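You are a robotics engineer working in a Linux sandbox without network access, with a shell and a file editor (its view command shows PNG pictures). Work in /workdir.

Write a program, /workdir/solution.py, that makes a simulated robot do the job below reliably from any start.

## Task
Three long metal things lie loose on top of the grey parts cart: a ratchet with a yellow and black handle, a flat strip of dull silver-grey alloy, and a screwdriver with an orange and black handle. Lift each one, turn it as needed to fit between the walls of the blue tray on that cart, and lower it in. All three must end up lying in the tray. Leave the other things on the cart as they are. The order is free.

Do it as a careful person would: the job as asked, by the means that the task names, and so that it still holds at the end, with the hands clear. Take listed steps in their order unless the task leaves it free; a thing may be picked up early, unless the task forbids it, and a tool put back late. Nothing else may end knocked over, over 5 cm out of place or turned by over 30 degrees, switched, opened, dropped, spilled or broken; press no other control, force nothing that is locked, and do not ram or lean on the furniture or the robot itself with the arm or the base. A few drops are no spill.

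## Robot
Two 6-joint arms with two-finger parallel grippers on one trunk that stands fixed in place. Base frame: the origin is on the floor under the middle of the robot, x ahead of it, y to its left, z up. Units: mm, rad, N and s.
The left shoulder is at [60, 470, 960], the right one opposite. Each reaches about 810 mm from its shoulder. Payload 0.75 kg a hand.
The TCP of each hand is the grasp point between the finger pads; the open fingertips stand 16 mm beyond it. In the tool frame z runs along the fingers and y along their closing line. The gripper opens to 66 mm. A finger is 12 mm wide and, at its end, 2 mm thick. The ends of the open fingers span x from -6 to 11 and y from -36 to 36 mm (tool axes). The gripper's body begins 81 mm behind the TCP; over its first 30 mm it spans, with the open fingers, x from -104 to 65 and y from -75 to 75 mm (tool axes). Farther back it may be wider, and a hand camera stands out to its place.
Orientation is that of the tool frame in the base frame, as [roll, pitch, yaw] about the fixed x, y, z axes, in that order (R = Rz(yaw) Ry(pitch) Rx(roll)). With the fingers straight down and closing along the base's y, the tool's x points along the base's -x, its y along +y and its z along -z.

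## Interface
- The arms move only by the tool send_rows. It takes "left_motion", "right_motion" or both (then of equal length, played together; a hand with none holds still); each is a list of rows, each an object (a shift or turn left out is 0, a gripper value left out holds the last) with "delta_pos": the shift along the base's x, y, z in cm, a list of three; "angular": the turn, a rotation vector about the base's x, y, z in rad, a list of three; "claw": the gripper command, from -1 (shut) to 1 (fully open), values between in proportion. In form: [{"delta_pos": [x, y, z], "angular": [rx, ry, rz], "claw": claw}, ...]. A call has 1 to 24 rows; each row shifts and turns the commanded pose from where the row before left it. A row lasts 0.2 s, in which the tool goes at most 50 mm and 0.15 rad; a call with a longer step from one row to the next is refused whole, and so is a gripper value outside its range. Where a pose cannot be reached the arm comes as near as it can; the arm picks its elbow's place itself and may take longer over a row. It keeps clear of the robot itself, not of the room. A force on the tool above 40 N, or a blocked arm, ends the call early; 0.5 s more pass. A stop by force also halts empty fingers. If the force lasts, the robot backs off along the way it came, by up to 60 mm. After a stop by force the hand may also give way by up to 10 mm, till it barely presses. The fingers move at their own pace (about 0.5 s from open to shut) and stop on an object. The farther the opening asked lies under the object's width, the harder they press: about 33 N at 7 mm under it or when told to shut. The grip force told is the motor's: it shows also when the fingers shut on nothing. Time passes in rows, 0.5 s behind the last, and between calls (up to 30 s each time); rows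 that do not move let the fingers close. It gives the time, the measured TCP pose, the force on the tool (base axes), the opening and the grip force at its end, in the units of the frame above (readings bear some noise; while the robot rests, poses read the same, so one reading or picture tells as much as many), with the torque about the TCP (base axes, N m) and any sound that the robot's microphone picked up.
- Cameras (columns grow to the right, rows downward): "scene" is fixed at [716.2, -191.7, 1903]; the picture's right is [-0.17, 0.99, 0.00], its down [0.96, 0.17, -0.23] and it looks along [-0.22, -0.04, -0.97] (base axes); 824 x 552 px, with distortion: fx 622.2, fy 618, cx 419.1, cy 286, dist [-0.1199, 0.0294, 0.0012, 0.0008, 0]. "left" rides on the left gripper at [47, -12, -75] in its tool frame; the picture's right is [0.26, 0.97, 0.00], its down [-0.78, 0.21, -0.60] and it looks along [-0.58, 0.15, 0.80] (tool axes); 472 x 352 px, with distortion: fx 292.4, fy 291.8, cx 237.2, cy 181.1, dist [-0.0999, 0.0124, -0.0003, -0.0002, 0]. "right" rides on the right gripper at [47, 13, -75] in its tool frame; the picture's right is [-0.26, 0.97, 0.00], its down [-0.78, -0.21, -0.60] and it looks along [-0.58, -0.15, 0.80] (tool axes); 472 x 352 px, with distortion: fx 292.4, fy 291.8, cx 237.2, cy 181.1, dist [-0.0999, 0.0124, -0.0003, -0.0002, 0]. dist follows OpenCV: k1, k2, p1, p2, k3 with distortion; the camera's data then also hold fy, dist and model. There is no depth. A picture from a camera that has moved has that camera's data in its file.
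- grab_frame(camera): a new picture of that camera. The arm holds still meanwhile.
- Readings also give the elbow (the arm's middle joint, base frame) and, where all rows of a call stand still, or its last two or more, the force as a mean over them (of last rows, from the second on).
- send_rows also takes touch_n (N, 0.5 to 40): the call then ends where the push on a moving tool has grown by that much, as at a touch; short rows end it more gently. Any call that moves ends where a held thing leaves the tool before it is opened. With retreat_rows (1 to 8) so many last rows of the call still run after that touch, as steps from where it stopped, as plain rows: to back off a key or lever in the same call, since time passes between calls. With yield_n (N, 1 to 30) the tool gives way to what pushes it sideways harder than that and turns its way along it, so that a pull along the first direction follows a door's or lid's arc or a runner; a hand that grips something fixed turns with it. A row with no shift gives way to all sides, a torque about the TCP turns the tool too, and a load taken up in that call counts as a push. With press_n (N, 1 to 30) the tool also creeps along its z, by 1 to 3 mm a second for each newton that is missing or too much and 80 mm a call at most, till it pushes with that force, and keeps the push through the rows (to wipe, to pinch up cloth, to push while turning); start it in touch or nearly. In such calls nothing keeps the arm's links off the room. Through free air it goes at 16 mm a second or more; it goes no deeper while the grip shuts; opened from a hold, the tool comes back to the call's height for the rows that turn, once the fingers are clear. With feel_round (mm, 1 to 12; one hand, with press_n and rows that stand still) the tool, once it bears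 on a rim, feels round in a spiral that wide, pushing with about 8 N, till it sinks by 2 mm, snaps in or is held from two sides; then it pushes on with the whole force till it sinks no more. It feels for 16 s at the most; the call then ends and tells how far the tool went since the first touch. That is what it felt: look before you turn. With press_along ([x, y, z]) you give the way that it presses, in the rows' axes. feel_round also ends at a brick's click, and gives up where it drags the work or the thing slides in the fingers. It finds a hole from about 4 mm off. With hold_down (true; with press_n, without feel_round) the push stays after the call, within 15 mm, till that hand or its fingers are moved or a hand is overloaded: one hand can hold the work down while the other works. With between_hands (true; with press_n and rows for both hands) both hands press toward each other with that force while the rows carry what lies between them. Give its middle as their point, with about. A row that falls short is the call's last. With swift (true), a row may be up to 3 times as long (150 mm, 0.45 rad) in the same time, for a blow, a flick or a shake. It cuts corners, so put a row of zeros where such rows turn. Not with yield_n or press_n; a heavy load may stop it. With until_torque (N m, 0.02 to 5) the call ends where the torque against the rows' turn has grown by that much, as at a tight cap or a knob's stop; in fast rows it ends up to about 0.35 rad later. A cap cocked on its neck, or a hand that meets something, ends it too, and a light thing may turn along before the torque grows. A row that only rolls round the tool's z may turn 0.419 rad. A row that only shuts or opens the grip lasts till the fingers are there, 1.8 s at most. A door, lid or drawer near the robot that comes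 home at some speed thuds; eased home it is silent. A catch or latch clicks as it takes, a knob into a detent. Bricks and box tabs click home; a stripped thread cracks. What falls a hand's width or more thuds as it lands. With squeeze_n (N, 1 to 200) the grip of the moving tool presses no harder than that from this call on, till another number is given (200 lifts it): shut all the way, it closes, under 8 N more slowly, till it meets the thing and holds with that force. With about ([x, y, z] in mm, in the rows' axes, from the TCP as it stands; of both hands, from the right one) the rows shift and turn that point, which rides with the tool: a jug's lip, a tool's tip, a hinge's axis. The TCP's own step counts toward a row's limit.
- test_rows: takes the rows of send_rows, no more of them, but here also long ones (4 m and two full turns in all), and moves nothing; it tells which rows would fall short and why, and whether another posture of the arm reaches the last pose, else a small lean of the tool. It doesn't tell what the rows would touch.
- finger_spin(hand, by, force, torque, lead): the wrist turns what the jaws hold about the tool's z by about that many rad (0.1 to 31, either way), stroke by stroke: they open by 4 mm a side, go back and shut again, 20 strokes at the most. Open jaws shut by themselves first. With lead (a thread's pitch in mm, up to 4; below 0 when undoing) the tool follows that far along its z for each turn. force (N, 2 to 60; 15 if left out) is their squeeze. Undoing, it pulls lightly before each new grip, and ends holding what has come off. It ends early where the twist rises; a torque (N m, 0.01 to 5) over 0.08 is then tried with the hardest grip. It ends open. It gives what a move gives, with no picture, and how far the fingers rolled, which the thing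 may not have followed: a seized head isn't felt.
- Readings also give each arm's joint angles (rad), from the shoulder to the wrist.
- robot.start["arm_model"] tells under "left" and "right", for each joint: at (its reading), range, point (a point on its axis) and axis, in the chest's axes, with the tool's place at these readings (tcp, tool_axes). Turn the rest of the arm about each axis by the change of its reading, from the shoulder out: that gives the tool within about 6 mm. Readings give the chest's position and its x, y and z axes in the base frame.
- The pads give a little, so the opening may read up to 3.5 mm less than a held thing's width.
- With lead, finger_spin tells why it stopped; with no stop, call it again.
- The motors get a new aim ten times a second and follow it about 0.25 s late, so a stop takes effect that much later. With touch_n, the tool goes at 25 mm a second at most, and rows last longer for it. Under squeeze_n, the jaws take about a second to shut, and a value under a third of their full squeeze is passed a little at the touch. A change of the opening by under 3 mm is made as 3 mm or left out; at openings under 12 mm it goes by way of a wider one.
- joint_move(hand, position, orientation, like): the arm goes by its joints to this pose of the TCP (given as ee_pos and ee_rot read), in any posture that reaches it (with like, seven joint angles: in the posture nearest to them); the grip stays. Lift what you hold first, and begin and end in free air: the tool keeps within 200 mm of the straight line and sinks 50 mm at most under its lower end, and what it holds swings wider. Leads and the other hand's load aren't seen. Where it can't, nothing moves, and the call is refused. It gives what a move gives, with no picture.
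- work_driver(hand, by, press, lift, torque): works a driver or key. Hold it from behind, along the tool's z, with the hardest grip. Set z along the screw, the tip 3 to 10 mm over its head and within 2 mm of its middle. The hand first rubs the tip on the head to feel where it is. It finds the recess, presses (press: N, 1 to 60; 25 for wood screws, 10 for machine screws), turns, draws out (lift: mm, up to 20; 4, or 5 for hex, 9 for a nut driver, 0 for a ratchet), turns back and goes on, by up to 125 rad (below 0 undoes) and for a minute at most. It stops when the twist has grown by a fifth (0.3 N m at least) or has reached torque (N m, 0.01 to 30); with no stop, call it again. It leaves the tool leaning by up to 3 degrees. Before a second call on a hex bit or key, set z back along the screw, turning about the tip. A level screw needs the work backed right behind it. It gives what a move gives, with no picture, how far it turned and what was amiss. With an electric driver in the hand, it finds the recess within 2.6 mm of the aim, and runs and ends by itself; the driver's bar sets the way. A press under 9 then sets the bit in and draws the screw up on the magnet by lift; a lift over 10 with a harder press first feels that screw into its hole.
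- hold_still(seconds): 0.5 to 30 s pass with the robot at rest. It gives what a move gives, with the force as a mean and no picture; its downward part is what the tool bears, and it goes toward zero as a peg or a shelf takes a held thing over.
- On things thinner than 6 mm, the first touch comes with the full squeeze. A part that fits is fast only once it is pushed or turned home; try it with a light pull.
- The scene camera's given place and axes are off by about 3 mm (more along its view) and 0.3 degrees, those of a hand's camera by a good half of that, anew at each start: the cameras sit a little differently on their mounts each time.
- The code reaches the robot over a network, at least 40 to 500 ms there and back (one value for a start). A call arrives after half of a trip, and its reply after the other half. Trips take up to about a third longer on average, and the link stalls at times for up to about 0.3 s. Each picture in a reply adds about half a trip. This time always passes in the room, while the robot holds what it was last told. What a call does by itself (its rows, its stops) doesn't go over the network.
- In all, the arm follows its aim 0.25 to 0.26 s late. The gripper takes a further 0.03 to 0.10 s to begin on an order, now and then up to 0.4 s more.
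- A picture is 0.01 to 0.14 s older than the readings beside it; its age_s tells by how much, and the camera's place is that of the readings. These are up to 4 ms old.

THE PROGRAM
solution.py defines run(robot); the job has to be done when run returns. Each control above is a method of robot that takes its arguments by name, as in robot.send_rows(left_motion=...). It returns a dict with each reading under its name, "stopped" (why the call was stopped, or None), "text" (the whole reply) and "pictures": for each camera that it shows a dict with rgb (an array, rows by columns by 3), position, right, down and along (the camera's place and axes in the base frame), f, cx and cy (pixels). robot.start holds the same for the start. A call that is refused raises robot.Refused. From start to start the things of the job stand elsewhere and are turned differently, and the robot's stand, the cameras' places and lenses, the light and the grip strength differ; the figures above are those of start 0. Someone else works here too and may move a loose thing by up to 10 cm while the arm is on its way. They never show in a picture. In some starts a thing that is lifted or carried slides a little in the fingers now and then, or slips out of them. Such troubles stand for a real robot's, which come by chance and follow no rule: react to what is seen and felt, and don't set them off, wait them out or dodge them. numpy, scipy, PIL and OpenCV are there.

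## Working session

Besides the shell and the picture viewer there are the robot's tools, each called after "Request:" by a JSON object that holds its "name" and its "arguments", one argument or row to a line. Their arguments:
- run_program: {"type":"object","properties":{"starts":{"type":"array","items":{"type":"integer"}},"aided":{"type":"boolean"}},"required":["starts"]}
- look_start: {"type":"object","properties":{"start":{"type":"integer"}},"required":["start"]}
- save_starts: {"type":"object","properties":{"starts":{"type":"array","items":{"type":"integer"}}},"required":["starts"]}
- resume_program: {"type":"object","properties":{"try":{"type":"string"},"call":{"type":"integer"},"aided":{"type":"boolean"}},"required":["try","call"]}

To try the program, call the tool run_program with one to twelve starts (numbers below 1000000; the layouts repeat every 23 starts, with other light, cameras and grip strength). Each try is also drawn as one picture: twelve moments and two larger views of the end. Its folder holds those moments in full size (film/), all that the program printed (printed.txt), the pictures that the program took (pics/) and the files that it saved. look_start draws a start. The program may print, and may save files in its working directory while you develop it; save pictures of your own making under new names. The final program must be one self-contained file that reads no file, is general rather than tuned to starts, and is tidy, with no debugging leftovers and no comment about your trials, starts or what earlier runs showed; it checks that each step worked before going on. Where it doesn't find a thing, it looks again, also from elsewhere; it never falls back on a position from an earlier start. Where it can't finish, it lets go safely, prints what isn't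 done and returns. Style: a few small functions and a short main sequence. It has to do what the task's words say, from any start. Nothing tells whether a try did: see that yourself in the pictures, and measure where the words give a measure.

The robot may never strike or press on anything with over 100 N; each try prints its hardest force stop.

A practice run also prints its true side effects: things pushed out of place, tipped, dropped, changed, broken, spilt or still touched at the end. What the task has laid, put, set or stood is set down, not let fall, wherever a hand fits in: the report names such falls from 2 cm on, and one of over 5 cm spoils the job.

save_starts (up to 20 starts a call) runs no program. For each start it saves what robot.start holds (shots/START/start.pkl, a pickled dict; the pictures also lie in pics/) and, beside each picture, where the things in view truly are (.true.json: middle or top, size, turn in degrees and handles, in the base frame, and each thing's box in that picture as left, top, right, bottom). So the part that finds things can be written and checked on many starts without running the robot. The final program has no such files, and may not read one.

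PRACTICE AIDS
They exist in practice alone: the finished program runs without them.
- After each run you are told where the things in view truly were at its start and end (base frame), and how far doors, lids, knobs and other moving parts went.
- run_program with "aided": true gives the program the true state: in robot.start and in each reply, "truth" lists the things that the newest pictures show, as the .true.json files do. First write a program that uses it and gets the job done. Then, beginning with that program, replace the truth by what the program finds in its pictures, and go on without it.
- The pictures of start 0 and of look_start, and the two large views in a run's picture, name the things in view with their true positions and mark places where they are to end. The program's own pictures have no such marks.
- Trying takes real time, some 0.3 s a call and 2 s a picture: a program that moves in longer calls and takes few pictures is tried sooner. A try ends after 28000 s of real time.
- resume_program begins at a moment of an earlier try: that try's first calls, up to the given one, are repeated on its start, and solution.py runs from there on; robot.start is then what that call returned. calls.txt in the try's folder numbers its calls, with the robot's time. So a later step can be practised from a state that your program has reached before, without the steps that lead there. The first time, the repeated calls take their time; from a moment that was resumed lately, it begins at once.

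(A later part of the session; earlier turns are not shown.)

```bash
cd /workdir && cat arm.py plan.py
```

```text
# ---------------------------------------------------------------- arms

SHOULDERS = {'left': np.array([60.0, 470, 960]), 'right': np.array([60.0, -470, 960])}
ARM_LENGTH = 606   # shoulder to wrist, stretched
MAX_STRETCH = 586
HAND_LENGTH = 200  # wrist to TCP
FULL_GAP = 66
FINGER = np.array([(x, y, z) for z, xs, ys in ((16, (-4, 9), (0, 2)), (-20, (-13, 17), (2, 17)),
                                               (-42, (-19, 26), (4, 26)), (-65, (-22, 30), (6, 28)))
                   for x in xs for y in ys], float)
DOWNWARD = pose(turn=(0, np.pi, 0))


def both_sides(line, spacing=9):
    """Points along a broken line and along its mirror image in y."""
    points = np.vstack([np.linspace(a, b, 2 + int(norm(np.subtract(a, b)) / spacing)) for a, b in zip(line, line[1:])])
    return np.vstack([points, points * (1, -1, 1)])


# The convex parts behind the fingers, in the tool frame: their rail, and a camera on either side.
HAND = [both_sides([(-20, 75, -105), (-20, 75, -81), (-20, 0, -81), (20, 0, -81), (20, 75, -81), (20, 75, -105)], 25),
        both_sides([(37, 25, -77), (62, 25, -77), (62, 25, -100)], 15),
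        both_sides([(-20, 12, -103), (-104, 25, -103), (-110, 25, -135)], 20)]


def hand_edges(gap):
    """The outer edges of the open fingers and the hand, beginning at a fingertip."""
    tip, root = gap / 2 + 2, gap / 2 + 28
    return np.vstack([both_sides([(x, tip, 16), (back, root, -45)], 4) for x, back in ((-3, -20), (8, 27))] + HAND)


def wrist(tool):
    return tool[..., :3, 3] - HAND_LENGTH * tool[..., :3, 2]


def posture(side, tool):
    """For tool poses: the wrist's distance from the shoulder, the arm's bearing and the last joint's angle."""
    x, y, z = np.moveaxis(wrist(tool) - SHOULDERS[side], -1, 0)
    stretch, bearing = np.sqrt(x * x + y * y + z * z), np.arctan2(y, x)
    slope = np.arcsin(z / stretch) - np.arccos(np.minimum(stretch / ARM_LENGTH, 1))
    forearm = np.stack([np.cos(bearing), np.sin(bearing), np.tan(slope)], -1)
    twist = np.arctan2(-np.sum(forearm * tool[..., :3, 1], -1), -np.sum(forearm * tool[..., :3, 0], -1))
    return stretch, bearing, twist


def within_reach(side, tool):
    """The tool pose, drawn toward the shoulder at its height as far as the arm's length demands."""
    x, y, z = wrist(tool) - SHOULDERS[side]
    excess = max(0, 1 - np.sqrt(MAX_STRETCH ** 2 - z * z) / np.hypot(x, y))
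    return pose((-excess * x, -excess * y, 0)) @ tool


def path(side, start, end, step):
    """Tool poses from start to end. The wrist goes straight and turns within its range."""
    spin = sum(posture(side, end)[1:]) - sum(posture(side, start)[1:])
    lean = offset(start, pose(turn=(0, 0, -spin)) @ end)[3:]
    shift = wrist(end) - wrist(start)
    count = int((norm(shift) + 300 * (abs(spin) + norm(lean))) / step) + 1
    return [pose(wrist(start) + t * shift, (0, 0, t * spin)) @ pose(turn=t * lean) @ pose(-start[:3, 3])
            @ start @ pose((0, 0, HAND_LENGTH)) for t in np.linspace(0, 1, count + 1)]


class Arm:
    """One arm. Its readings trail the command, and the tool lies off the readings by an error that is seen."""

    def __init__(self, robot, side):
        self.robot, self.side, self.reply = robot, side, robot.start
        self.command = self.reading
        self.error = np.zeros(6)

    @property
    def reading(self):
        turn = Rotation.from_euler('xyz', self.reply[self.side + '_ee_rot']).as_rotvec()
        return pose(self.reply[self.side + '_ee_pos'], turn)

    @property
    def tool(self):
        return displaced(self.reading, self.error)

    @property
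    def gap(self):
        return self.reply[self.side + '_finger_gap']

    def send(self, rows, **options):
        """Returns whether the rows ran to their end."""
        self.reply = self.robot.send_rows(**{self.side + '_motion': rows}, **options)
        if self.reply['stopped']:
            self.command = self.reading
        return not self.reply['stopped']

    def grip(self, gap):
        self.send([{'claw': 2 * min(gap / FULL_GAP, 1) - 1}, {'delta_pos': [0, 0, 0]}])

    def drive(self, end, step, **options):
        poses = path(self.side, self.command, within_reach(self.side, end), step)
        rows = [{'delta_pos': (change[:3] / 10).tolist(), 'angular': change[3:].tolist()}
                for change in map(offset, poses, poses[1:])]
        self.command = poses[-1]
        return all(self.send(rows[i:i + 24], **options) for i in range(0, len(rows), 24))

    def steer(self, target, step=8, **options):
        """Moves the tool to the target, allowing for the arm's present sag."""
        return self.drive(displaced(target, offset(self.tool, self.command)), step, **options)

    def centre(self, target):
        """Steers to the target, then works off the sideways miss that friction leaves."""
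        self.steer(target)
        for _ in range(4):
            miss = offset(target, self.tool)
            if norm(miss[:2]) > 2:
                self.steer(raised(target, miss[2]))

    def park(self):
        self.drive(pose((300, 0.9 * SHOULDERS[self.side][1], 1060)) @ DOWNWARD, 40)

    def look(self):
        """The hand camera's view, without the fingers."""
        view = View(self.robot.grab_frame(camera=self.side)['pictures'][self.side])
        view.move(self.tool @ inv(self.reading))
        for sign in (-1, 1):
            view.visible &= view.cover(apply(self.tool, (FINGER + (0, self.gap / 2, 0)) * (1, sign, 1)), 5)
        return view

    def look_from_above(self):
        """The scene camera's view, without this hand and forearm."""
        view = View(self.robot.grab_frame(camera='scene')['pictures']['scene'])
        forearm = np.vstack([slab(32, 32, (-20, 20), 32) + end for end in (wrist(self.tool), self.reply[self.side + '_elbow'])])
        for part in [forearm] + [apply(self.tool, part) for part in HAND + [slab(25, 35, (-50, -HAND_LENGTH))]]:
            view.visible &= view.cover(part, 2)
        return view

    def locate(self, view, world, doubt):
        """Corrects the tool's error so that the hand's view agrees with the map. Returns the matches."""
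        for scale in (doubt, 0.2):
            spread = scale * np.array([8, 8, 5, 0.04, 0.04, 0.04])
            motion, match = fit(view, world, pose(self.tool[:3, 3]), spread, round(55 * scale))
            self.error = offset(self.reading, inv(motion) @ self.tool)
            view.move(inv(motion))
        return match


# ---------------------------------------------------------------- planning

# Where along a thing it balances, how far from there it can be held, its width there, how far
# the fingertips pass its axis, and how far the hand may roll about it.
Hold = namedtuple('Hold', 'middle leeway width bite roll')
HOLDS = {'strip': Hold(0, 70, 32, 6, 0.08), 'ratchet': Hold(32, 6, 15, 12, 0.25),
         'screwdriver': Hold(-40, 6, 32, 11, 0.25)}
TRAY_FLOOR = 4
LANES = (-46, 46, 0)


WALLS = {'cart': (296.5, 216.5, 7, 32), 'tray': (128.5, 88.5, 3, 45)}  # half length and width, thickness, height
BLOCKS = {name: [(points.min(0), points.max(0)) for _, points in BODIES[name].parts] for name in THINGS}


def clearance(points, world):
    """Each point's distance from the nearest thing or wall, negative beyond a wall as seen from the first point."""
    room = np.inf
    for name, place in world.items():
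        x, y, z = np.moveaxis(apply(inv(place), points), -1, 0)
        if name in WALLS:
            half_x, half_y, thickness, height = WALLS[name]
            inside = np.minimum(half_x - abs(x), half_y - abs(y))
            side = 1 if name == 'cart' else np.sign(inside[..., :1])
            room = np.minimum(room, np.maximum(side * inside - thickness / 2, z - height))
        for low, high in BLOCKS.get(name, ()):
            room = np.minimum(room, np.max([low[0] - x, x - high[0], abs(y) - high[1], z - high[2]], 0))
    return room


def without(world, name):
    return {key: place for key, place in world.items() if key != name}


def crowding(points, world, margin):
    """A cost that grows as the points come nearer to anything than the margin."""
    return norm(np.maximum(margin - clearance(points, world), 0), 8, axis=-1) ** 3 / (6 * margin)


def strain(side, tool, world, name):
    """The cost of tool poses at a thing: a stretched arm, a wound-up wrist, a hand lying flat or near a wall."""
    stretch, _, twist = posture(side, raised(tool, 20))
    excess = [(stretch - 535) / 22, (stretch - 572) / 4, (abs(twist) - 2) / 0.3, (0.76 + tool[..., 2, 2]) / 0.025]
    edges = apply(tool, hand_edges(HOLDS[name].width + 8))
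    return (np.maximum(excess, 0) ** 3).sum(0) + crowding(edges, without(world, name), 9)


def grasp_for(name, flip, choice):
    """Tool poses in a thing's frame; choice sets the place along it and the hand's pitch and roll."""
    hold = HOLDS[name]
    along, pitch, roll = hold.middle + hold.leeway * np.tanh(choice[0] / 2), 0.3 * choice[1], hold.roll * choice[2]
    bite = np.minimum(hold.bite, (BODIES[name].rest - (hold.width / 2 + 4) * abs(np.sin(roll))) / np.cos(roll))
    height = 16 * np.cos(pitch) + 6 * abs(np.sin(pitch)) - bite
    return (pose((along, 0, 0), (0, 0, flip)) @ pose(turn=(roll, 0, 0))
            @ pose((0, 0, height), (0, -pitch, 0)) @ DOWNWARD)


def berth_for(name, lane, flip, choice):
    """Poses of a thing in the tray's frame; choice shifts and turns it a little in its lane."""
    x, y, roll, pitch, yaw = (choice.T * (5, 5, 0.2, 0.025, 0.03)).T
    return pose((x, lane + y, TRAY_FLOOR + BODIES[name].rest), (0, 0, flip + yaw)) @ pose(turn=(roll, pitch, 0))


def berth_cost(side, world, name, berth, grasp):
    edges = both_sides([(x, high[1], 0) for low, high in BLOCKS[name] for x in (low[0], high[0])])
    place = world['tray'] @ berth
    return strain(side, place @ grasp, world, name) + crowding(apply(place, edges), without(world, name), 14) / 2


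def cheapest(cost, size):
    """The least of cost(choice) + |choice|^2 and its choice, found by a shrinking random search."""
    rng, best = np.random.default_rng(0), np.zeros((size, 12))
    for spread in np.geomspace(1.2, 0.08, 12):
        choices = np.c_[best, np.repeat(best, 8, 1) + spread * rng.normal(size=(size, 96))]
        costs = cost(choices) + (choices ** 2).sum(0)
        best = choices[:, costs.argsort()[:12]]
    return costs.min(), best[:, 0]


Plan = namedtuple('Plan', 'cost name lane side grasp berth')


def plan_transfer(world, name, lane):
    """The best arm, grasp and berth to bring a thing into a lane."""
    plans = []
    for side, flip, way in itertools.product(SHOULDERS, (0, np.pi), (0, np.pi)):
        def cost(choice):
            grasp = grasp_for(name, flip, choice[:3])
            return (strain(side, world[name] @ grasp, world, name)
                    + berth_cost(side, world, name, berth_for(name, lane, way, choice[3:]), grasp))
        least, choice = cheapest(cost, 8)
        plans.append(Plan(least, name, lane, side, grasp_for(name, flip, choice[:3]), berth_for(name, lane, way, choice[3:])))
    return min(plans, key=lambda plan: plan.cost)
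```

```bash
cd /workdir && cat main.py debug.py
```

```text
def plan_next(world, names):
    """Shares out the lanes among these things and returns the plan for the hardest of them."""
    plans = {(name, lane): plan_transfer(world, name, lane) for name in names for lane in LANES}
    shares = [[plans[pair] for pair in zip(names, lanes)] for lanes in itertools.permutations(LANES)]
    return max(min(shares, key=lambda share: sum(plan.cost for plan in share)), key=lambda plan: plan.cost)


# ---------------------------------------------------------------- the job

CARRY = 80  # how high a thing is carried over the cart's top


def survey(robot):
    view = View(robot.grab_frame(camera='scene')['pictures']['scene'])
    world = {'cart': find(view, 'cart', pose((600, 0, TOP)), (550, 600), 0.025)[0]}
    for name in ('tray',) + THINGS:
        place, match = find(view, name, world['cart'], (310, 230))
        if match > 0.3:
            world[name] = place
    return world


def in_tray(world, name):
    points = np.vstack([part for _, part in BODIES[name].parts])
    return (abs(apply(inv(world['tray']) @ world[name], points))[:, :2] < (127, 89)).all()


def pick(arm, world, plan):
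    name, width = plan.name, HOLDS[plan.name].width
    goal = world[name] @ plan.grasp
    arm.error = np.zeros(6)
    arm.grip(width + 14)
    arm.drive(raised(goal @ pose((0, 0, -90)), 20), 35)
    arm.steer(goal @ pose((0, 0, -85)))
    for doubt, back in ((1, 55), (0.35, 30), (0.3, 10)):
        if quality(arm.locate(arm.look(), world, doubt)[name]) < 0.2:
            return False
        arm.centre(goal @ pose((0, 0, -back)))
    if abs(slide(arm.look_from_above(), name, world[name])) > 10:
        return False
    arm.grip(width + 8)
    arm.steer(goal)
    arm.grip(0)
    if abs(arm.gap - width) > 6:
        return False
    arm.steer(raised(goal, CARRY))
    arm.steer(raised(goal, CARRY))
    return arm.gap > 4


def slide_in_hand(view, tool, plan):
    place = tool @ inv(plan.grasp)
    pivot = place @ pose((plan.grasp[0, 3], 0, 0))
    for scale in (1, 0.25):
        place = fit(view, {plan.name: place}, pivot, scale * np.array([10, 2, 3, 0, 0.1, 0.02]), round(50 * scale))[0] @ place
    for _, part in BODIES[plan.name].parts:
        view.visible &= view.cover(apply(place, part), 6)
    return place


def put(arm, world, plan):
    name = plan.name
    rest = {key: place for key, place in world.items() if key != name}
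    goal = world['tray'] @ plan.berth @ plan.grasp
    arm.steer(raised(goal, CARRY), 25)
    for doubt, height in ((0.8, 60), (0.35, 30), (0.3, 10)):
        if arm.gap < 4:
            return False
        view = arm.look()
        held = slide_in_hand(view, arm.tool, plan)
        along = (inv(held) @ arm.tool)[0, 3] - plan.grasp[0, 3]
        arm.locate(view, rest, doubt)
        along -= slide(arm.look_from_above(), name, arm.tool @ inv(plan.grasp) @ pose((-along, 0, 0)))
        goal = world['tray'] @ plan.berth @ pose((along, 0, 0)) @ plan.grasp
        arm.centre(raised(goal, height))
    arm.steer(raised(goal, -3))
    return True


def withdraw(arm):
    arm.grip(arm.gap + 8)
    arm.steer(raised(arm.tool @ pose((0, 0, -70)), 40), 12)
    arm.park()


def run(robot):
    arms = {side: Arm(robot, side) for side in SHOULDERS}
    for arm in arms.values():
        arm.park()
    for _ in range(7):
        world = survey(robot)
        left = [name for name in THINGS if name in world and not in_tray(world, name)]
        if not left:
            break
        plan = plan_next(world, left)
        if pick(arms[plan.side], world, plan):
            put(arms[plan.side], world, plan)
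        withdraw(arms[plan.side])


# ---- lab only
import pickle, time
np.set_printoptions(precision=1,suppress=True,linewidth=200)
N={'ratchet':'ratchet','parts tray':'tray','dull alloy trim strip':'strip','cross screwdriver':'screwdriver'}
G={'truth':{}}; LOG=[]; OUT=open('trace.txt','w')
def say(*a): print(*a,file=OUT,flush=True)
def f6(o): return '['+' '.join(f'{x:.1f}' for x in o[:3])+' | '+' '.join(f'{x:.1f}' for x in np.degrees(o[3:]))+']'
def wrap(owner,name,after=None,before=None):
    d=globals() if owner is None else None
    f=d[name] if d else getattr(owner,name)
    def g(*a,**k):
        if before: before(*a,**k)
        r=f(*a,**k)
        if after: after(r,*a,**k)
        return r
    if d: d[name]=g
    else: setattr(owner,name,g)
class Spy:
    def __init__(s,r): s.r=r; s.n=0; s.start=r.start; s.Refused=r.Refused; s.see(r.start)
    def see(s,r):
        for x in r.get('truth') or []:
            n=N.get(x['name'])
            if n:
                v=(*x['centre'],x['yaw'],x['tilt'],*x['foot_top_z']); o=G['truth'].get(n); G['truth'][n]=v
                if o is None or abs(np.subtract(v,o)).max()>1:
                    t=G['truth'].get('tray',v); d=apply(inv(pose((*t[:2],TOP),(0,0,np.radians(t[3])))),[v[:3]])[0]
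                    say(f'      TRUE {n} {v[:3]} uvz {d} yaw {v[3]-t[3] if n!="tray" else v[3]} tilt {v[4]} z {v[5]-TOP}..{v[6]-TOP}')
    def grab_frame(s,**k):
        r=s.r.grab_frame(**k); s.n+=1; G['n']=s.n; s.see(r); a=G.get('arm')
        LOG.append(dict(n=s.n,cam=k['camera'],truth=dict(G['truth']),world=dict(G.get('world') or {}),plan=G.get('plan'),stage=G.get('stage'),reply=a and {k:v for k,v in a.reply.items() if k not in('pictures','arm_model')},error=a and a.error.copy(),side=a and a.side))
        return r
    def send_rows(s,**k):
        r=s.r.send_rows(**k); s.n+=1; G['n']=s.n; return r
def a_send(r,a,rows,**k):
    LOG.append(dict(n=G['n'],side=a.side,command=a.command,reading=a.reading,q=a.reply[a.side+'_joint angles'],rows=rows,F=a.reply[a.side+'_force'],M=a.reply[a.side+'_moment'],stage=G.get('stage'))); G['arm']=a; t=a.reply['text']; extra=[l for l in t.split('\n') if not l.startswith(('time','left_','right_','chest')) and 'joints allow' not in l]
    say(f'    #{G["n"]} {a.side[0]} rows {len(rows)} z {a.tool[2,3]-TOP:.1f} lag {f6(offset(a.command,a.reading))} F {np.array(a.reply[a.side+"_force"])} gap {a.gap} st {posture(a.side,a.reading)[0]:.0f}',k or '',' '.join(extra)[:300])
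wrap(Arm,'send',a_send)
wrap(Arm,'centre',lambda r,a,t:say('   miss',f6(offset(t,a.tool))))
wrap(Arm,'locate',lambda r,a,v,w,d:say(f'   locate #{G["n"]} err',f6(a.error),{k[:5]:(round(float(quality(m)),2),len(m)) for k,m in r.items() if len(m)}))
wrap(None,'slide',lambda r,v,n,p:say(f'   slide #{G["n"]} {n} {r:.1f} guess in tray {(inv(G["world"]["tray"])@p)[:3,3]}'))
wrap(None,'slide_in_hand',lambda r,v,t,p:say(f'   inhand #{G["n"]}',f6(offset(p.grasp,inv(r)@t))))
wrap(None,'find',lambda r,v,n,*a:say(f'  find #{G["n"]} {n} {r[1]:.2f} {r[0][:3,3]} {np.degrees(np.arctan2(r[0][1,0],r[0][0,0])):.1f}'))
wrap(None,'survey',lambda r,*a:G.update(world=r),lambda *a:G.update(stage='survey'))
def desc(W,p):
    o=f'{p.name[:5]} {p.cost:5.1f} {p.side[0]} s{p.grasp[0,3]:4.0f} p{np.degrees(np.arcsin(p.grasp[0,2])):4.0f} at {p.berth[0,3]:3.0f} {p.berth[1,3]:3.0f}'
    for P in (W[p.name],W['tray']@p.berth):
        T=P@p.grasp; st,_,tw=posture(p.side,T); y=np.cross([0,0,1],P[:3,0])
        o+=f' | st {st:3.0f} tw {np.degrees(tw):4.0f} r {np.degrees(np.arctan2(T[:3,2]@y,-T[2,2])):3.0f} c {clearance(apply(T,hand_edges(HOLDS[p.name].width+8)),without(W,p.name)).min():2.0f}'
    return o
def both(*a): say(*a); print(*a)
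wrap(None,'plan_next',lambda r,w,n:(G.update(plan=tuple(r)),both(f'PLAN #{G["n"]}',desc(w,r))))
for n_ in ('pick','put'): wrap(None,n_,lambda r,*a,n_=n_:(say if r else both)(' ',n_,r,G['n']),lambda *a,n_=n_:G.update(stage=n_))
run_=run
def run(robot):
    try: run_(Spy(robot))
    finally: pickle.dump(LOG,open('log.pkl','wb'))
```

```bash
cd /workdir && cat fr.py lab2.py ld.py t6.py tp.py tv.py dr.py; ls runs
```

```text
from core import *
import pickle
np.set_printoptions(precision=1,suppress=True,linewidth=220,formatter={'float':lambda x:f'{x:6.1f}'})
def jac(m,q,tcp):
    T=pose((0,0,960)); cols=[]
    for a,at,p,ax in zip(q,m['at'],m['point'],np.array(m['axis'])):
        w=T[:3,:3]@ax; cols.append(np.r_[np.cross(w,tcp-apply(T,[p])[0]),w]); T=T@pose(p,(a-at)*ax)@pose(-np.array(p))
    return np.delete(np.array(cols).T,2,1)
if __name__=='__main__':
  for st in (0,1,6,7):
    M,L=pickle.load(open(f'runs/008_start{st}/fr.pkl','rb')); D=[]
    for side,c,r,q,F,Mo in L:
        J=jac(M[side],q,r[:3,3]); D.append((np.delete(q,2)*1000,1000*np.linalg.solve(J,offset(r,c)),-J.T@np.r_[np.array(F)/1000,Mo]))
    D=np.array(D).reshape(6,16,3,6)
    if st==0:
        for k in range(1,16): print(D[1,k,0]-D[1,k-1,0],D[1,k,1],D[1,k,2]*10)
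    for b in D:
        dq=np.diff(b[:,0],axis=0); lead=b[1:,1]; tau=b[1:,2]
        f=lambda X,sg:np.array([np.median(X[sg*dq[:,j]>2,j]) for j in range(6)])
        print(st,'half',(f(lead,1)-f(lead,-1))/2,'mid',(f(lead,1)+f(lead,-1))/2,'tau half',10*(f(tau,1)-f(tau,-1))/2,'mid',10*(f(tau,1)+f(tau,-1))/2)


import pickle
np.set_printoptions(precision=1,suppress=True,linewidth=200)
N={'ratchet':'ratchet','parts tray':'tray','dull alloy trim strip':'strip','cross screwdriver':'screwdriver'}
def truth(t):
    T={}
    for x in t:
        if x['name'] in N:
            n=N[x['name']]; T[n]=pose([*x['centre'][:2],TOP+BODIES[n].rest],(0,0,np.radians(x['yaw']+(90 if n=='tray' else 0))))
    return T
def rel(a,b):
    d=inv(a)@b; return f'{d[:3,3]} {np.degrees(Rotation.from_matrix(d[:3,:3]).as_rotvec())}'
import json, cv2, numpy as np, glob
def pic(run,i):
    f=glob.glob(f'runs/{run}/pics/{i:03d}_*.png')[0] if isinstance(i,int) else f'runs/{run}/pics/{i}.png'
    p=json.load(open(f[:-3]+'json')); p['rgb']=cv2.imread(f)[...,::-1].copy(); return p
def up(p,z=2,g=.7): return cv2.resize((255*(p['rgb'][...,::-1]/255.)**g).astype(np.uint8),None,fx=z,fy=z,interpolation=cv2.INTER_CUBIC)
CAM={'left':([47,-12,-75],[[.26,.97,0],[-.78,.21,-.6],[-.58,.15,.8]]),'right':([47,13,-75],[[-.26,.97,0],[-.78,-.21,-.6],[-.58,-.15,.8]])}
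def toolof(p,side):
    c,A=CAM[side]; u,_,vt=np.linalg.svd(np.array(A).T); C=np.eye(4); C[:3,:3]=u@vt; C[:3,3]=c
    P=np.eye(4); P[:3,:3]=np.array([p['right'],p['down'],p['along']]).T; P[:3,3]=p['position']; return P@np.linalg.inv(C)
import pickle, functools
@functools.cache
def log(run):
    L=[e for e in pickle.load(open(f'runs/{run}/log.pkl','rb')) if 'cam' in e]
    for e,f in zip(L,sorted(glob.glob(f'runs/{run}/pics/*.png'))[3:]): e['file']=f.split('/')[-1][:-4]
    return {e['n']:e for e in L}
def picn(run,n): return pic(run,log(run)[n]['file'])
from core import *
from ld import *
from dr import draw
import pickle
def fake(e):
    a=Arm.__new__(Arm); a.side=e['side']; a.reply=e['reply']; a.error=e['error']; return a
class R:
    def __init__(s,p): s.p=p
    def grab_frame(s,camera): return {'pictures':{camera:s.p}}
def crop(im,v,c,z,h=75,w=105):
    q=v.project(c); x,y=int(q.real),int(q.imag); im=cv2.copyMakeBorder(im,h*z,h*z,w*z,w*z,0); return im[y*z:(y+2*h)*z,x*z:(x+2*w)*z]
def grid(ims,n):
    ims=ims+[ims[0]*0]*(-len(ims)%n); cv2.imwrite('r.png',np.vstack([np.hstack(ims[i:i+n]) for i in range(0,len(ims),n)]))
if __name__=='__main__':
  ims=[]
  for run,ns in (('007_start5',(49,80,88)),('007_start11',(28,60,70,38,15,51))):
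    L={e['n']:e for e in pickle.load(open(f'runs/{run}/log.pkl','rb'))}
    for n in ns:
        e=L[n]; a=fake(e); a.robot=R(picn(run,n)); v=a.look_from_above(); p=Plan(*e['plan'])
        P={p.name:a.tool@inv(p.grasp)} if e['stage']=='put' else {p.name:e['world'][p.name]}
        if n==38: P={'screwdriver':L[43]['world']['screwdriver']}
        im=draw(None,v,P,3); c,_=cv2.findContours(cv2.resize(1-v.visible,None,fx=3,fy=3),0,1); cv2.drawContours(im,c,-1,(0,0,255))
        ims.append(crop(im,v,list(P.values())[0][:3,3],3,90))
  grid(ims,3)
exec(open('vision.py').read()+open('arm.py').read()+open('plan.py').read()+open('lab2.py').read())
from show import load
import time,sys
def W_(i):
    W=truth(load(i)[1]); W['cart']=W['tray']@pose((0,-190,0),(0,0,-np.pi/2)); return W
def desc(W,p):
    o=f'{p.name[:5]} {p.cost:5.1f} {p.side[0]} s{p.grasp[0,3]:4.0f} p{np.degrees(np.arcsin(p.grasp[0,2])):4.0f} at {p.berth[0,3]:3.0f} {p.berth[1,3]:3.0f}'
    for P in (W[p.name],W['tray']@p.berth):
        T=P@p.grasp; st,_,tw=posture(p.side,T); y=np.cross([0,0,1],P[:3,0])
        o+=f' | st {st:3.0f} tw {np.degrees(tw):4.0f} r {np.degrees(np.arctan2(T[:3,2]@y,-T[2,2])):3.0f} c {clearance(apply(T,hand_edges(HOLDS[p.name].width+8)),without(W,p.name)).min():2.0f}'
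    return o
if __name__=='__main__':
  for i in map(int,sys.argv[1:]):
    W=W_(i); t0=time.time()
    P={(n,l):plan_transfer(W,n,l) for n in THINGS for l in LANES}
    best=min(itertools.permutations(LANES),key=lambda ls:sum(P[k].cost for k in zip(THINGS,ls)))
    print(i,f'{time.time()-t0:.1f}s',[[round(P[n,l].cost) for l in LANES] for n in THINGS])
    for k in zip(THINGS,best): print('   ',desc(W,P[k]),flush=True)
import time, sys
from vision import *
from show import load
np.set_printoptions(precision=1,suppress=True,linewidth=200)
N={'ratchet':'ratchet','parts tray':'tray','dull alloy trim strip':'strip','cross screwdriver':'screwdriver'}
def truth(t):
    T={}
    for x in t:
        if x['name'] in N:
            n=N[x['name']]; T[n]=pose([*x['centre'][:2],TOP+BODIES[n].rest],(0,0,np.radians(x['yaw']+(90 if n=='tray' else 0))))
    if 'tray' in T: T['cart']=T['tray']@pose((0,-190,0),(0,0,-np.pi/2))
    return T
if __name__=='__main__':
  for i in range(23):
    s,t=load(i); T=truth(t); t0=time.time(); v=View(s['pictures']['scene'])
    F={'cart':find(v,'cart',pose((600,0,TOP)),(550,600),.025)}; t1=time.time()
    for n in ('tray',)+THINGS: F[n]=find(v,n,F['cart'][0],(310,230))
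    row=f'{i:2d} {t1-t0:.1f} {time.time()-t1:.1f}'
    C=T['tray']@inv(F['tray'][0] if F['tray'][0][:3,0]@T['tray'][:3,0]>0 else F['tray'][0]@pose(turn=(0,0,np.pi)))
    for n,(p,m) in F.items():
        d=inv(T[n])@(p if n=='tray' else C@p); a=np.degrees(np.arctan2(d[1,0],d[0,0])); a=(a+90)%180-90 if n in('cart','tray','strip') else a
        row+=f' |{n[:4]} {m:.2f} {d[0,3]:4.1f} {d[1,3]:4.1f} {a:4.1f}'
    print(row)
import numpy as np, cv2
def draw(S,v,poses,zoom=1,img=None,col=(0,255,0),crop=None,sp=4):
    im=img if img is not None else (255*(v.picture['rgb'][...,::-1]/255.)**.75).astype(np.uint8)
    if img is None or im.shape[0]==v.visible.shape[0]: im=cv2.resize(im,None,fx=zoom,fy=zoom,interpolation=cv2.INTER_CUBIC)
    for _,_,_,px,_ in v.outlines(poses):
        for q in px[::max(1,sp//3)]: cv2.circle(im,(int(((q.real+.5)*zoom-.5)*8),int(((q.imag+.5)*zoom-.5)*8)),7,col,-1,cv2.LINE_AA,3)
    return im
003_start4
004_start4
005_start10
005_start2
005_start20
006_start14
006_start3
007_start11
007_start2
007_start5
008_start0
008_start1
008_start6
008_start7
```

```bash
cd /workdir && cut -c1-220 runs/007_start11/trace.txt | head -120
```

```text
      TRUE ratchet (622.0, -78.0, 804.0) uvz [ 0.  0. 16.] yaw 0.0 tilt 0 z 0.0..33.0
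      TRUE tray (516.0, 42.0, 811.0) uvz [ 0.  0. 23.] yaw -48.0 tilt 0 z 0.0..45.0
      TRUE strip (673.0, 128.0, 795.0) uvz [ 41.1 174.2   7. ] yaw 0.0 tilt 0 z 0.0..14.0
      TRUE screwdriver (412.0, -104.0, 803.0) uvz [  38.9 -175.    15. ] yaw 0.0 tilt 0 z 0.0..31.0
    #1 l rows 9 z 276.4 lag [3.4 -3.4 4.4 | -0.7 0.5 -0.2] F [12.8 -3.8  5.3] gap 66.0 st 394  left joints allow a turn about the tool's z of: [3.142, -2.793]
    #2 r rows 8 z 267.9 lag [1.7 -3.1 -4.1 | -1.0 1.3 -0.2] F [  1.4   0.8 -10.7] gap 66.0 st 388  right joints allow a turn about the tool's z of: [2.793, -3.142]
  find #3 cart 0.61 [ 644.2 -102.8  788. ] 131.5
  find #3 tray 0.87 [518.8  42.  788. ] 41.9
  find #3 strip 0.92 [674.4 126.6 795. ] 131.5
  find #3 ratchet 0.49 [626.6 -78.9 800. ] -139.0
  find #3 screwdriver 0.51 [ 409.  -107.7  803. ] -52.9
PLAN #3 strip  37.4 l s  53 p -29 at   4   4 | st 562 tw  -31 r  -4 c -0 | st 567 tw  117 r  18 c  5
    #4 l rows 2 z 276.3 lag [3.7 -1.6 4.3 | -0.7 0.5 -0.0] F [11.4 -4.4  4.3] gap 45.9 st 394  left joints allow a turn about the tool's z of: [3.142, -2.793]
    #5 l rows 23 z 116.3 lag [-3.7 2.7 -0.7 | -0.6 1.5 -0.1] F [-21.  10.  -1.] gap 45.9 st 533  left joints allow a turn about the tool's z of: [2.443, -3.491]
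    #6 l rows 5 z 97.2 lag [-1.5 1.9 3.8 | -1.1 1.2 -0.2] F [-2.   1.3  4.4] gap 45.9 st 532  left joints allow a turn about the tool's z of: [2.443, -3.491]
   locate #7 err [-0.1 -5.5 -7.8 | 3.9 -1.3 -1.3] {'cart': (0.58, 256), 'tray': (0.85, 30), 'strip': (0.79, 141)}
    #8 l rows 8 z 61.3 lag [-6.3 1.3 -1.2 | -0.4 1.5 -0.5] F [-17.8   6.5   3.2] gap 45.9 st 534  left joints allow a turn about the tool's z of: [2.443, -3.665]
    #9 l rows 2 z 60.7 lag [-5.2 0.9 -1.8 | -0.4 1.7 -0.4] F [-21.8   8.3   1.5] gap 45.9 st 538  left joints allow a turn about the tool's z of: [2.443, -3.665]
   miss [1.1 -0.4 -5.7 | 0.1 0.1 0.1]
   locate #10 err [-1.0 -6.6 -8.9 | 4.3 -1.6 -1.7] {'cart': (0.58, 253), 'tray': (0.71, 30), 'strip': (0.83, 161)}
    #11 l rows 3 z 44.7 lag [-5.1 3.1 -1.6 | -0.2 1.5 -0.6] F [-22.7   9.7   1.7] gap 45.9 st 545  left joints allow a turn about the tool's z of: [2.443, -3.665]
    #12 l rows 1 z 44.3 lag [-4.0 4.3 -2.0 | -0.2 1.3 -0.6] F [-24.1  10.7   1.1] gap 45.9 st 547  left joints allow a turn about the tool's z of: [2.443, -3.665]
   miss [1.1 1.2 -0.1 | 0.0 -0.1 -0.0]
   locate #13 err [-1.5 -6.2 -8.4 | 4.6 -1.8 -1.6] {'cart': (0.58, 224), 'tray': (0.55, 30), 'strip': (0.81, 170)}
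    #14 l rows 4 z 30.3 lag [-2.4 5.3 1.4 | -0.6 1.2 -0.3] F [-22.9  10.9   5.2] gap 45.9 st 555  left joints allow a turn about the tool's z of: [2.443, -3.665]
   miss [1.7 1.0 3.4 | -0.4 -0.1 0.3]
      TRUE tray (515.0, 40.0, 811.0) uvz [-0. -0. 23.] yaw -48.0 tilt 0 z 0.0..45.0
   slide #15 strip -0.2 guess in tray [172.3 -41.    7. ]
    #16 l rows 2 z 29.7 lag [-2.1 4.4 0.8 | -0.7 1.1 -0.1] F [-3.2  1.5  4.9] gap 39.7 st 555  left joints allow a turn about the tool's z of: [2.443, -3.665]
    #17 l rows 3 z 16.6 lag [-2.9 5.9 -0.7 | -0.8 1.3 -0.1] F [-24.3  12.4   3.4] gap 39.7 st 558  left joints allow a turn about the tool's z of: [2.443, -3.665]
    #18 l rows 2 z 16.4 lag [-2.5 4.7 -0.9 | -0.7 1.3 -0.3] F [-25.5  11.    2.8] gap 31.3 st 559  left joints allow a turn about the tool's z of: [2.443, -3.665]
    #19 l rows 16 z 61.8 lag [-7.3 5.2 -37.3 | 0.7 4.4 -0.6] F [ -2.    2.1 -10.4] gap 31.3 st 569  left joints allow a turn about the tool's z of: [2.443, -3.491]
    #20 l rows 7 z 98.5 lag [-5.4 3.4 -36.9 | 0.6 4.4 -0.3] F [ -2.1   1.5 -10.9] gap 31.3 st 571  left joints allow a turn about the tool's z of: [2.443, -3.491]
  pick True 20
    #21 l rows 24 z 102.1 lag [67.5 69.8 -37.2 | 12.9 4.3 -40.0] F [12.2 -9.5 -6.2] gap 31.3 st 548  left joints allow a turn about the tool's z of: [4.014, -2.094]
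    #22 l rows 19 z 135.9 lag [-1.7 3.4 -3.4 | 0.7 -0.3 0.0] F [-16.7  25.   -4. ] gap 31.3 st 569  left joints allow a turn about the tool's z of: [5.061, -1.047]
      TRUE tray (512.0, 36.0, 811.0) uvz [ 0.  0. 23.] yaw -48.0 tilt 0 z 0.0..45.0
      TRUE strip (523.0, 50.0, 931.0) uvz [ -3.   17.5 143. ] yaw 93.0 tilt 26 z 125.0..161.0
   inhand #23 [6.5 -2.1 3.2 | 0.0 -3.3 0.3]
   locate #23 err [-2.6 0.6 1.4 | 0.9 -4.3 -0.8] {'cart': (0.58, 156), 'tray': (0.67, 61), 'ratch': (0.54, 44)}
   slide #24 strip 2.9 guess in tray [ 17.2   6.7 136.6]
    #25 l rows 16 z 82.4 lag [-3.3 1.8 -3.5 | 0.5 -0.5 0.2] F [-19.6  27.4  -3.2] gap 31.3 st 582  left joints allow a turn about the tool's z of: [4.887, -1.047]
    #26 l rows 1 z 81.5 lag [-4.1 1.4 -4.4 | 0.7 -0.2 -0.1] F [-12.2  18.4  -0.8] gap 31.3 st 582  left joints allow a turn about the tool's z of: [4.887, -1.047]
   miss [-0.8 -0.4 -1.0 | 0.2 0.3 -0.2]
      TRUE strip (516.0, 41.0, 863.0) uvz [-1.   6.3 75. ] yaw 92.0 tilt 18 z 63.0..87.0
   inhand #27 [4.3 -1.6 3.4 | 0.0 -3.4 0.4]
   locate #27 err [-3.4 0.4 2.5 | 1.2 -4.7 -0.8] {'cart': (0.4, 48), 'tray': (0.79, 57), 'ratch': (0.53, 102)}
   slide #28 strip 2.4 guess in tray [ 2.8  4.4 70.5]
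    #29 l rows 7 z 59.1 lag [-3.5 -0.7 2.3 | 0.2 -0.7 -0.3] F [ 3.5 -6.6  5.9] gap 31.3 st 579  left joints allow a turn about the tool's z of: [4.887, -1.047]
    #30 l rows 1 z 54.6 lag [-4.1 1.1 -2.2 | 0.5 -0.5 -0.0] F [-16.4  22.2   0. ] gap 31.3 st 578  left joints allow a turn about the tool's z of: [4.887, -1.047]
   miss [-0.6 1.8 2.1 | 0.2 0.2 0.3]
      TRUE strip (518.0, 44.0, 835.0) uvz [-1.9  9.8 47. ] yaw 92.0 tilt 18 z 34.0..59.0
   inhand #31 [4.3 -1.8 3.2 | 0.0 -3.4 0.3]
   locate #31 err [-4.3 1.2 2.2 | 1.8 -4.1 -0.9] {'cart': (0.49, 62), 'tray': (0.8, 27), 'ratch': (0.41, 54)}
   slide #32 strip 2.3 guess in tray [ 6.6  7.4 41.6]
    #33 l rows 6 z 35.8 lag [-2.6 1.2 1.1 | 0.1 -0.4 0.3] F [-1.6  1.8  3.6] gap 31.3 st 576  left joints allow a turn about the tool's z of: [4.887, -1.047]
   miss [1.5 0.2 3.3 | -0.4 0.0 0.3]
    #34 l rows 4 z 23.4 lag [-0.7 2.4 5.0 | -0.1 -0.9 0.2] F [ 3.3 -5.7  9.1] gap 31.3 st 574  left joints allow a turn about the tool's z of: [4.887, -1.047]
  put True 34
    #35 l rows 2 z 24.2 lag [-0.1 2.3 5.8 | 0.1 -1.3 -0.2] F [-13.5  22.    5.6] gap 38.8 st 573  left joints allow a turn about the tool's z of: [4.887, -1.047]
    #36 l rows 13 z 88.8 lag [-2.4 6.0 -28.3 | 2.8 0.6 0.3] F [-0.6  3.3 -8.1] gap 39.1 st 572  left joints allow a turn about the tool's z of: [4.887, -1.047]
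    #37 l rows 23 z 272.6 lag [0.9 -2.0 -1.6 | -0.8 1.0 0.1] F [ 3.1 -1.1 -7.5] gap 39.1 st 388  left joints allow a turn about the tool's z of: [3.142, -2.793]
      TRUE tray (508.0, 39.0, 811.0) uvz [ 0.  0. 23.] yaw -49.0 tilt 0 z 0.0..45.0
      TRUE strip (518.0, 43.0, 799.0) uvz [ 3.5 10.2 11. ] yaw 91.0 tilt 0 z 4.0..18.0
  find #38 cart 0.61 [ 644.3 -102.8  788. ] 131.5
  find #38 tray 0.84 [510.   39.1 788. ] 40.9
  find #38 strip 0.90 [520.   41.9 795. ] 41.1
  find #38 ratchet 0.48 [626.6 -79.  800. ] -139.1
  find #38 screwdriver 0.48 [ 409.4 -108.   803. ] -52.9
PLAN #38 screw  20.7 r s -41 p  27 at  -3  44 | st 535 tw -122 r   2 c  0 | st 552 tw  -11 r   8 c  5
    #39 r rows 2 z 269.4 lag [1.2 -1.8 -2.6 | -1.1 1.1 -0.0] F [ 2.8  0.1 -3.4] gap 45.9 st 388  right joints allow a turn about the tool's z of: [2.793, -3.142]
    #40 r rows 24 z 131.5 lag [-0.8 -30.5 10.0 | -0.1 2.3 4.0] F [-10.9 -21.9  -2.9] gap 45.9 st 539  right joints allow a turn about the tool's z of: [1.047, -5.061]
    #41 r rows 2 z 120.5 lag [-0.1 -4.3 -1.0 | -1.8 0.8 -0.1] F [-11.9 -27.4  -3.6] gap 45.9 st 566  right joints allow a turn about the tool's z of: [0.873, -5.061]
    #42 r rows 7 z 101.3 lag [0.2 -1.2 3.3 | -1.4 0.6 -0.3] F [3.3 7.4 7. ] gap 45.9 st 561  right joints allow a turn about the tool's z of: [0.873, -5.061]
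   locate #43 err [5.9 4.1 3.8 | -1.6 -0.7 -1.6] {'cart': (0.57, 256), 'tray': (0.77, 30), 'strip': (0.7, 56), 'screw': (0.34, 180)}
    #44 r rows 9 z 49.7 lag [-3.7 -3.9 -17.2 | -3.5 1.5 -0.4] F [10.9 24.2 -3.2] gap 45.9 st 537  right joints allow a turn about the tool's z of: [0.873, -5.061]
    #45 r rows 3 z 48.0 lag [-4.0 -4.4 -18.9 | -3.6 1.6 -0.1] F [11.5 25.7 -4.7] gap 45.9 st 534  right joints allow a turn about the tool's z of: [0.873, -5.061]
   miss [-0.3 -0.5 -22.2 | -0.1 0.2 0.2]
   locate #46 err [4.0 6.3 6.3 | -1.9 -0.2 -1.3] {'cart': (0.49, 243), 'tray': (0.79, 30), 'strip': (0.84, 45), 'screw': (0.33, 241)}
    #47 r rows 4 z 48.5 lag [-3.7 -4.5 -18.3 | -3.3 2.0 -0.4] F [12.  24.2 -5.4] gap 45.9 st 527  right joints allow a turn about the tool's z of: [0.873, -5.061]
   miss [0.3 -0.1 0.7 | 0.3 0.3 -0.3]
   locate #48 err [3.1 6.2 6.2 | -2.0 -0.1 -0.9] {'cart': (0.49, 237), 'tray': (0.56, 30), 'strip': (0.79, 61), 'screw': (0.31, 246)}
    #49 r rows 5 z 40.9 lag [-2.3 -1.7 -7.3 | -2.4 1.5 -0.1] F [ 7.4 13.9  0.2] gap 45.9 st 524  right joints allow a turn about the tool's z of: [0.873, -5.061]
    #50 r rows 2 z 39.6 lag [-1.1 -0.7 -8.6 | -1.7 1.0 -0.3] F [ 5.5 11.6 -2. ] gap 45.9 st 523  right joints allow a turn about the tool's z of: [0.873, -5.061]
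   miss [1.2 1.1 9.7 | 0.7 -0.5 -0.2]
   slide #51 screwdriver -0.0 guess in tray [-172.3  -45.4   15. ]
    #52 r rows 2 z 39.3 lag [-1.2 -1.2 -8.9 | -1.9 0.9 -0.2] F [ 7.4 13.5 -2.4] gap 40.0 st 523  right joints allow a turn about the tool's z of: [0.873, -5.061]
    #53 r rows 4 z 34.2 lag [-0.7 0.0 4.3 | -1.0 0.3 -0.3] F [1.9 5.4 5.6] gap 40.0 st 520  right joints allow a turn about the tool's z of: [0.873, -5.061]
    #54 r rows 2 z 34.1 lag [-0.6 -0.1 4.2 | -1.0 0.3 -0.1] F [-4.2 -7.1  6. ] gap 31.6 st 520  right joints allow a turn about the tool's z of: [0.873, -5.061]
    #55 r rows 15 z 73.2 lag [-2.8 -6.5 -23.6 | -3.8 1.7 -0.1] F [-0.5 -0.3 -9.9] gap 31.6 st 529  right joints allow a turn about the tool's z of: [0.873, -5.061]
    #56 r rows 6 z 99.7 lag [-1.9 -6.1 -24.9 | -4.2 2.1 -0.2] F [-1.1 -0.4 -9.9] gap 31.6 st 534  right joints allow a turn about the tool's z of: [0.873, -5.061]
  pick True 56
    #57 r rows 24 z 122.6 lag [6.7 -19.1 -6.3 | -2.7 0.6 -13.8] F [-14.3 -18.4   1.1] gap 31.6 st 541  right joints allow a turn about the tool's z of: [2.443, -3.491]
    #58 r rows 4 z 124.0 lag [-1.4 -2.6 -4.9 | -1.2 -0.2 -0.5] F [-14.8 -17.4  -0.3] gap 31.6 st 544  right joints allow a turn about the tool's z of: [2.793, -3.142]
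      TRUE screwdriver (471.0, 78.0, 895.0) uvz [-53.7  -2.3 107. ] yaw 94.0 tilt 6 z 82.0..132.0
   inhand #59 [8.8 -1.7 6.3 | 0.0 -5.7 0.6]
   locate #59 err [0.9 7.7 -1.3 | -0.9 -1.7 -1.4] {'cart': (0.65, 106), 'tray': (0.67, 41), 'strip': (0.75, 62), 'ratch': (0.53, 12)}
   slide #60 screwdriver -24.0 guess in tray [ -9.2  48.7 113.7]
    #61 r rows 11 z 83.4 lag [-1.8 -2.9 -5.4 | -1.1 -0.1 -0.3] F [-23.4 -28.   -2.5] gap 31.6 st 584  right joints allow a turn about the tool's z of: [2.793, -3.142]
   miss [-0.8 -0.7 -0.5 | 0.1 0.1 0.2]
      TRUE screwdriver (496.0, 93.0, 857.0) uvz [-48.6  26.4  69. ] yaw 94.0 tilt 3 z 51.0..86.0
   inhand #62 [0.2 0.7 11.2 | -0.0 -3.4 -0.9]
   locate #62 err [1.1 4.2 -2.0 | -0.3 -1.6 -1.4] {'cart': (0.58, 127), 'tray': (0.78, 58), 'strip': (0.73, 73)}
   slide #63 screwdriver -12.0 guess in tray [26.4 41.6 77. ]
    #64 r rows 6 z 33.4 lag [0.7 -7.0 -26.0 | -2.3 0.9 -0.6] F [23.1 25.9 -3.7] gap 31.6 st 567  right joints allow a turn about the tool's z of: [2.793, -3.142]
    #65 r rows 3 z 33.1 lag [2.5 -9.6 -26.3 | -2.6 1.0 -0.9] F [21.7 23.4 -3.1] gap 31.6 st 564  right joints allow a turn about the tool's z of: [2.793, -3.142]
    #66 r rows 1 z 33.0 lag [-1.0 -6.6 -26.4 | -2.5 0.8 -0.6] F [19.9 23.7 -1.8] gap 31.6 st 563  right joints allow a turn about the tool's z of: [2.793, -3.142]
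    #67 r rows 1 z 33.1 lag [-4.6 -4.8 -26.3 | -2.4 0.8 -0.3] F [-1.3 -1.2 -6.6] gap 31.6 st 563  right joints allow a turn about the tool's z of: [2.793, -3.142]
    #68 r rows 1 z 33.5 lag [-4.8 -6.2 -25.9 | -2.6 1.1 -0.1] F [ -9.2 -10.8  -6. ] gap 31.6 st 563  right joints allow a turn about the tool's z of: [2.793, -3.142]
   miss [-0.3 -1.4 -20.5 | -0.1 0.3 0.2]
      TRUE tray (508.0, 41.0, 811.0) uvz [ 0.  0. 23.] yaw -49.0 tilt 0 z 0.0..45.0
      TRUE screwdriver (481.0, 82.0, 808.0) uvz [-48.7   6.5  20. ] yaw 94.0 tilt 2 z 3.0..37.0
   inhand #69 [3.9 0.4 9.4 | 0.0 -2.0 -0.8]
   locate #69 err [-1.2 3.8 -0.7 | -0.3 -1.6 -1.9] {'cart': (0.4, 159), 'tray': (0.51, 77), 'strip': (0.72, 120)}
   slide #70 screwdriver -12.0 guess in tray [ 2.4 44.3 28.6]
    #71 r rows 2 z 51.9 lag [-2.4 -4.2 -8.0 | -1.2 0.3 -0.5] F [-16.7 -19.9   1.1] gap 31.6 st 568  right joints allow a turn about the tool's z of: [2.793, -3.142]
    #72 r rows 2 z 54.4 lag [-1.0 -4.1 -5.5 | -0.9 -0.2 -0.3] F [-20.9 -25.7  -0.1] gap 31.6 st 570  right joints allow a turn about the tool's z of: [2.793, -3.142]
   miss [1.4 0.1 20.4 | 0.2 -0.4 0.1]
    #73 r rows 5 z 34.2 lag [2.6 -1.3 7.7 | -0.1 -1.0 -0.5] F [3.6 5.4 9.2] gap 31.6 st 570  right joints allow a turn about the tool's z of: [2.793, -3.142]
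  put True 73
```

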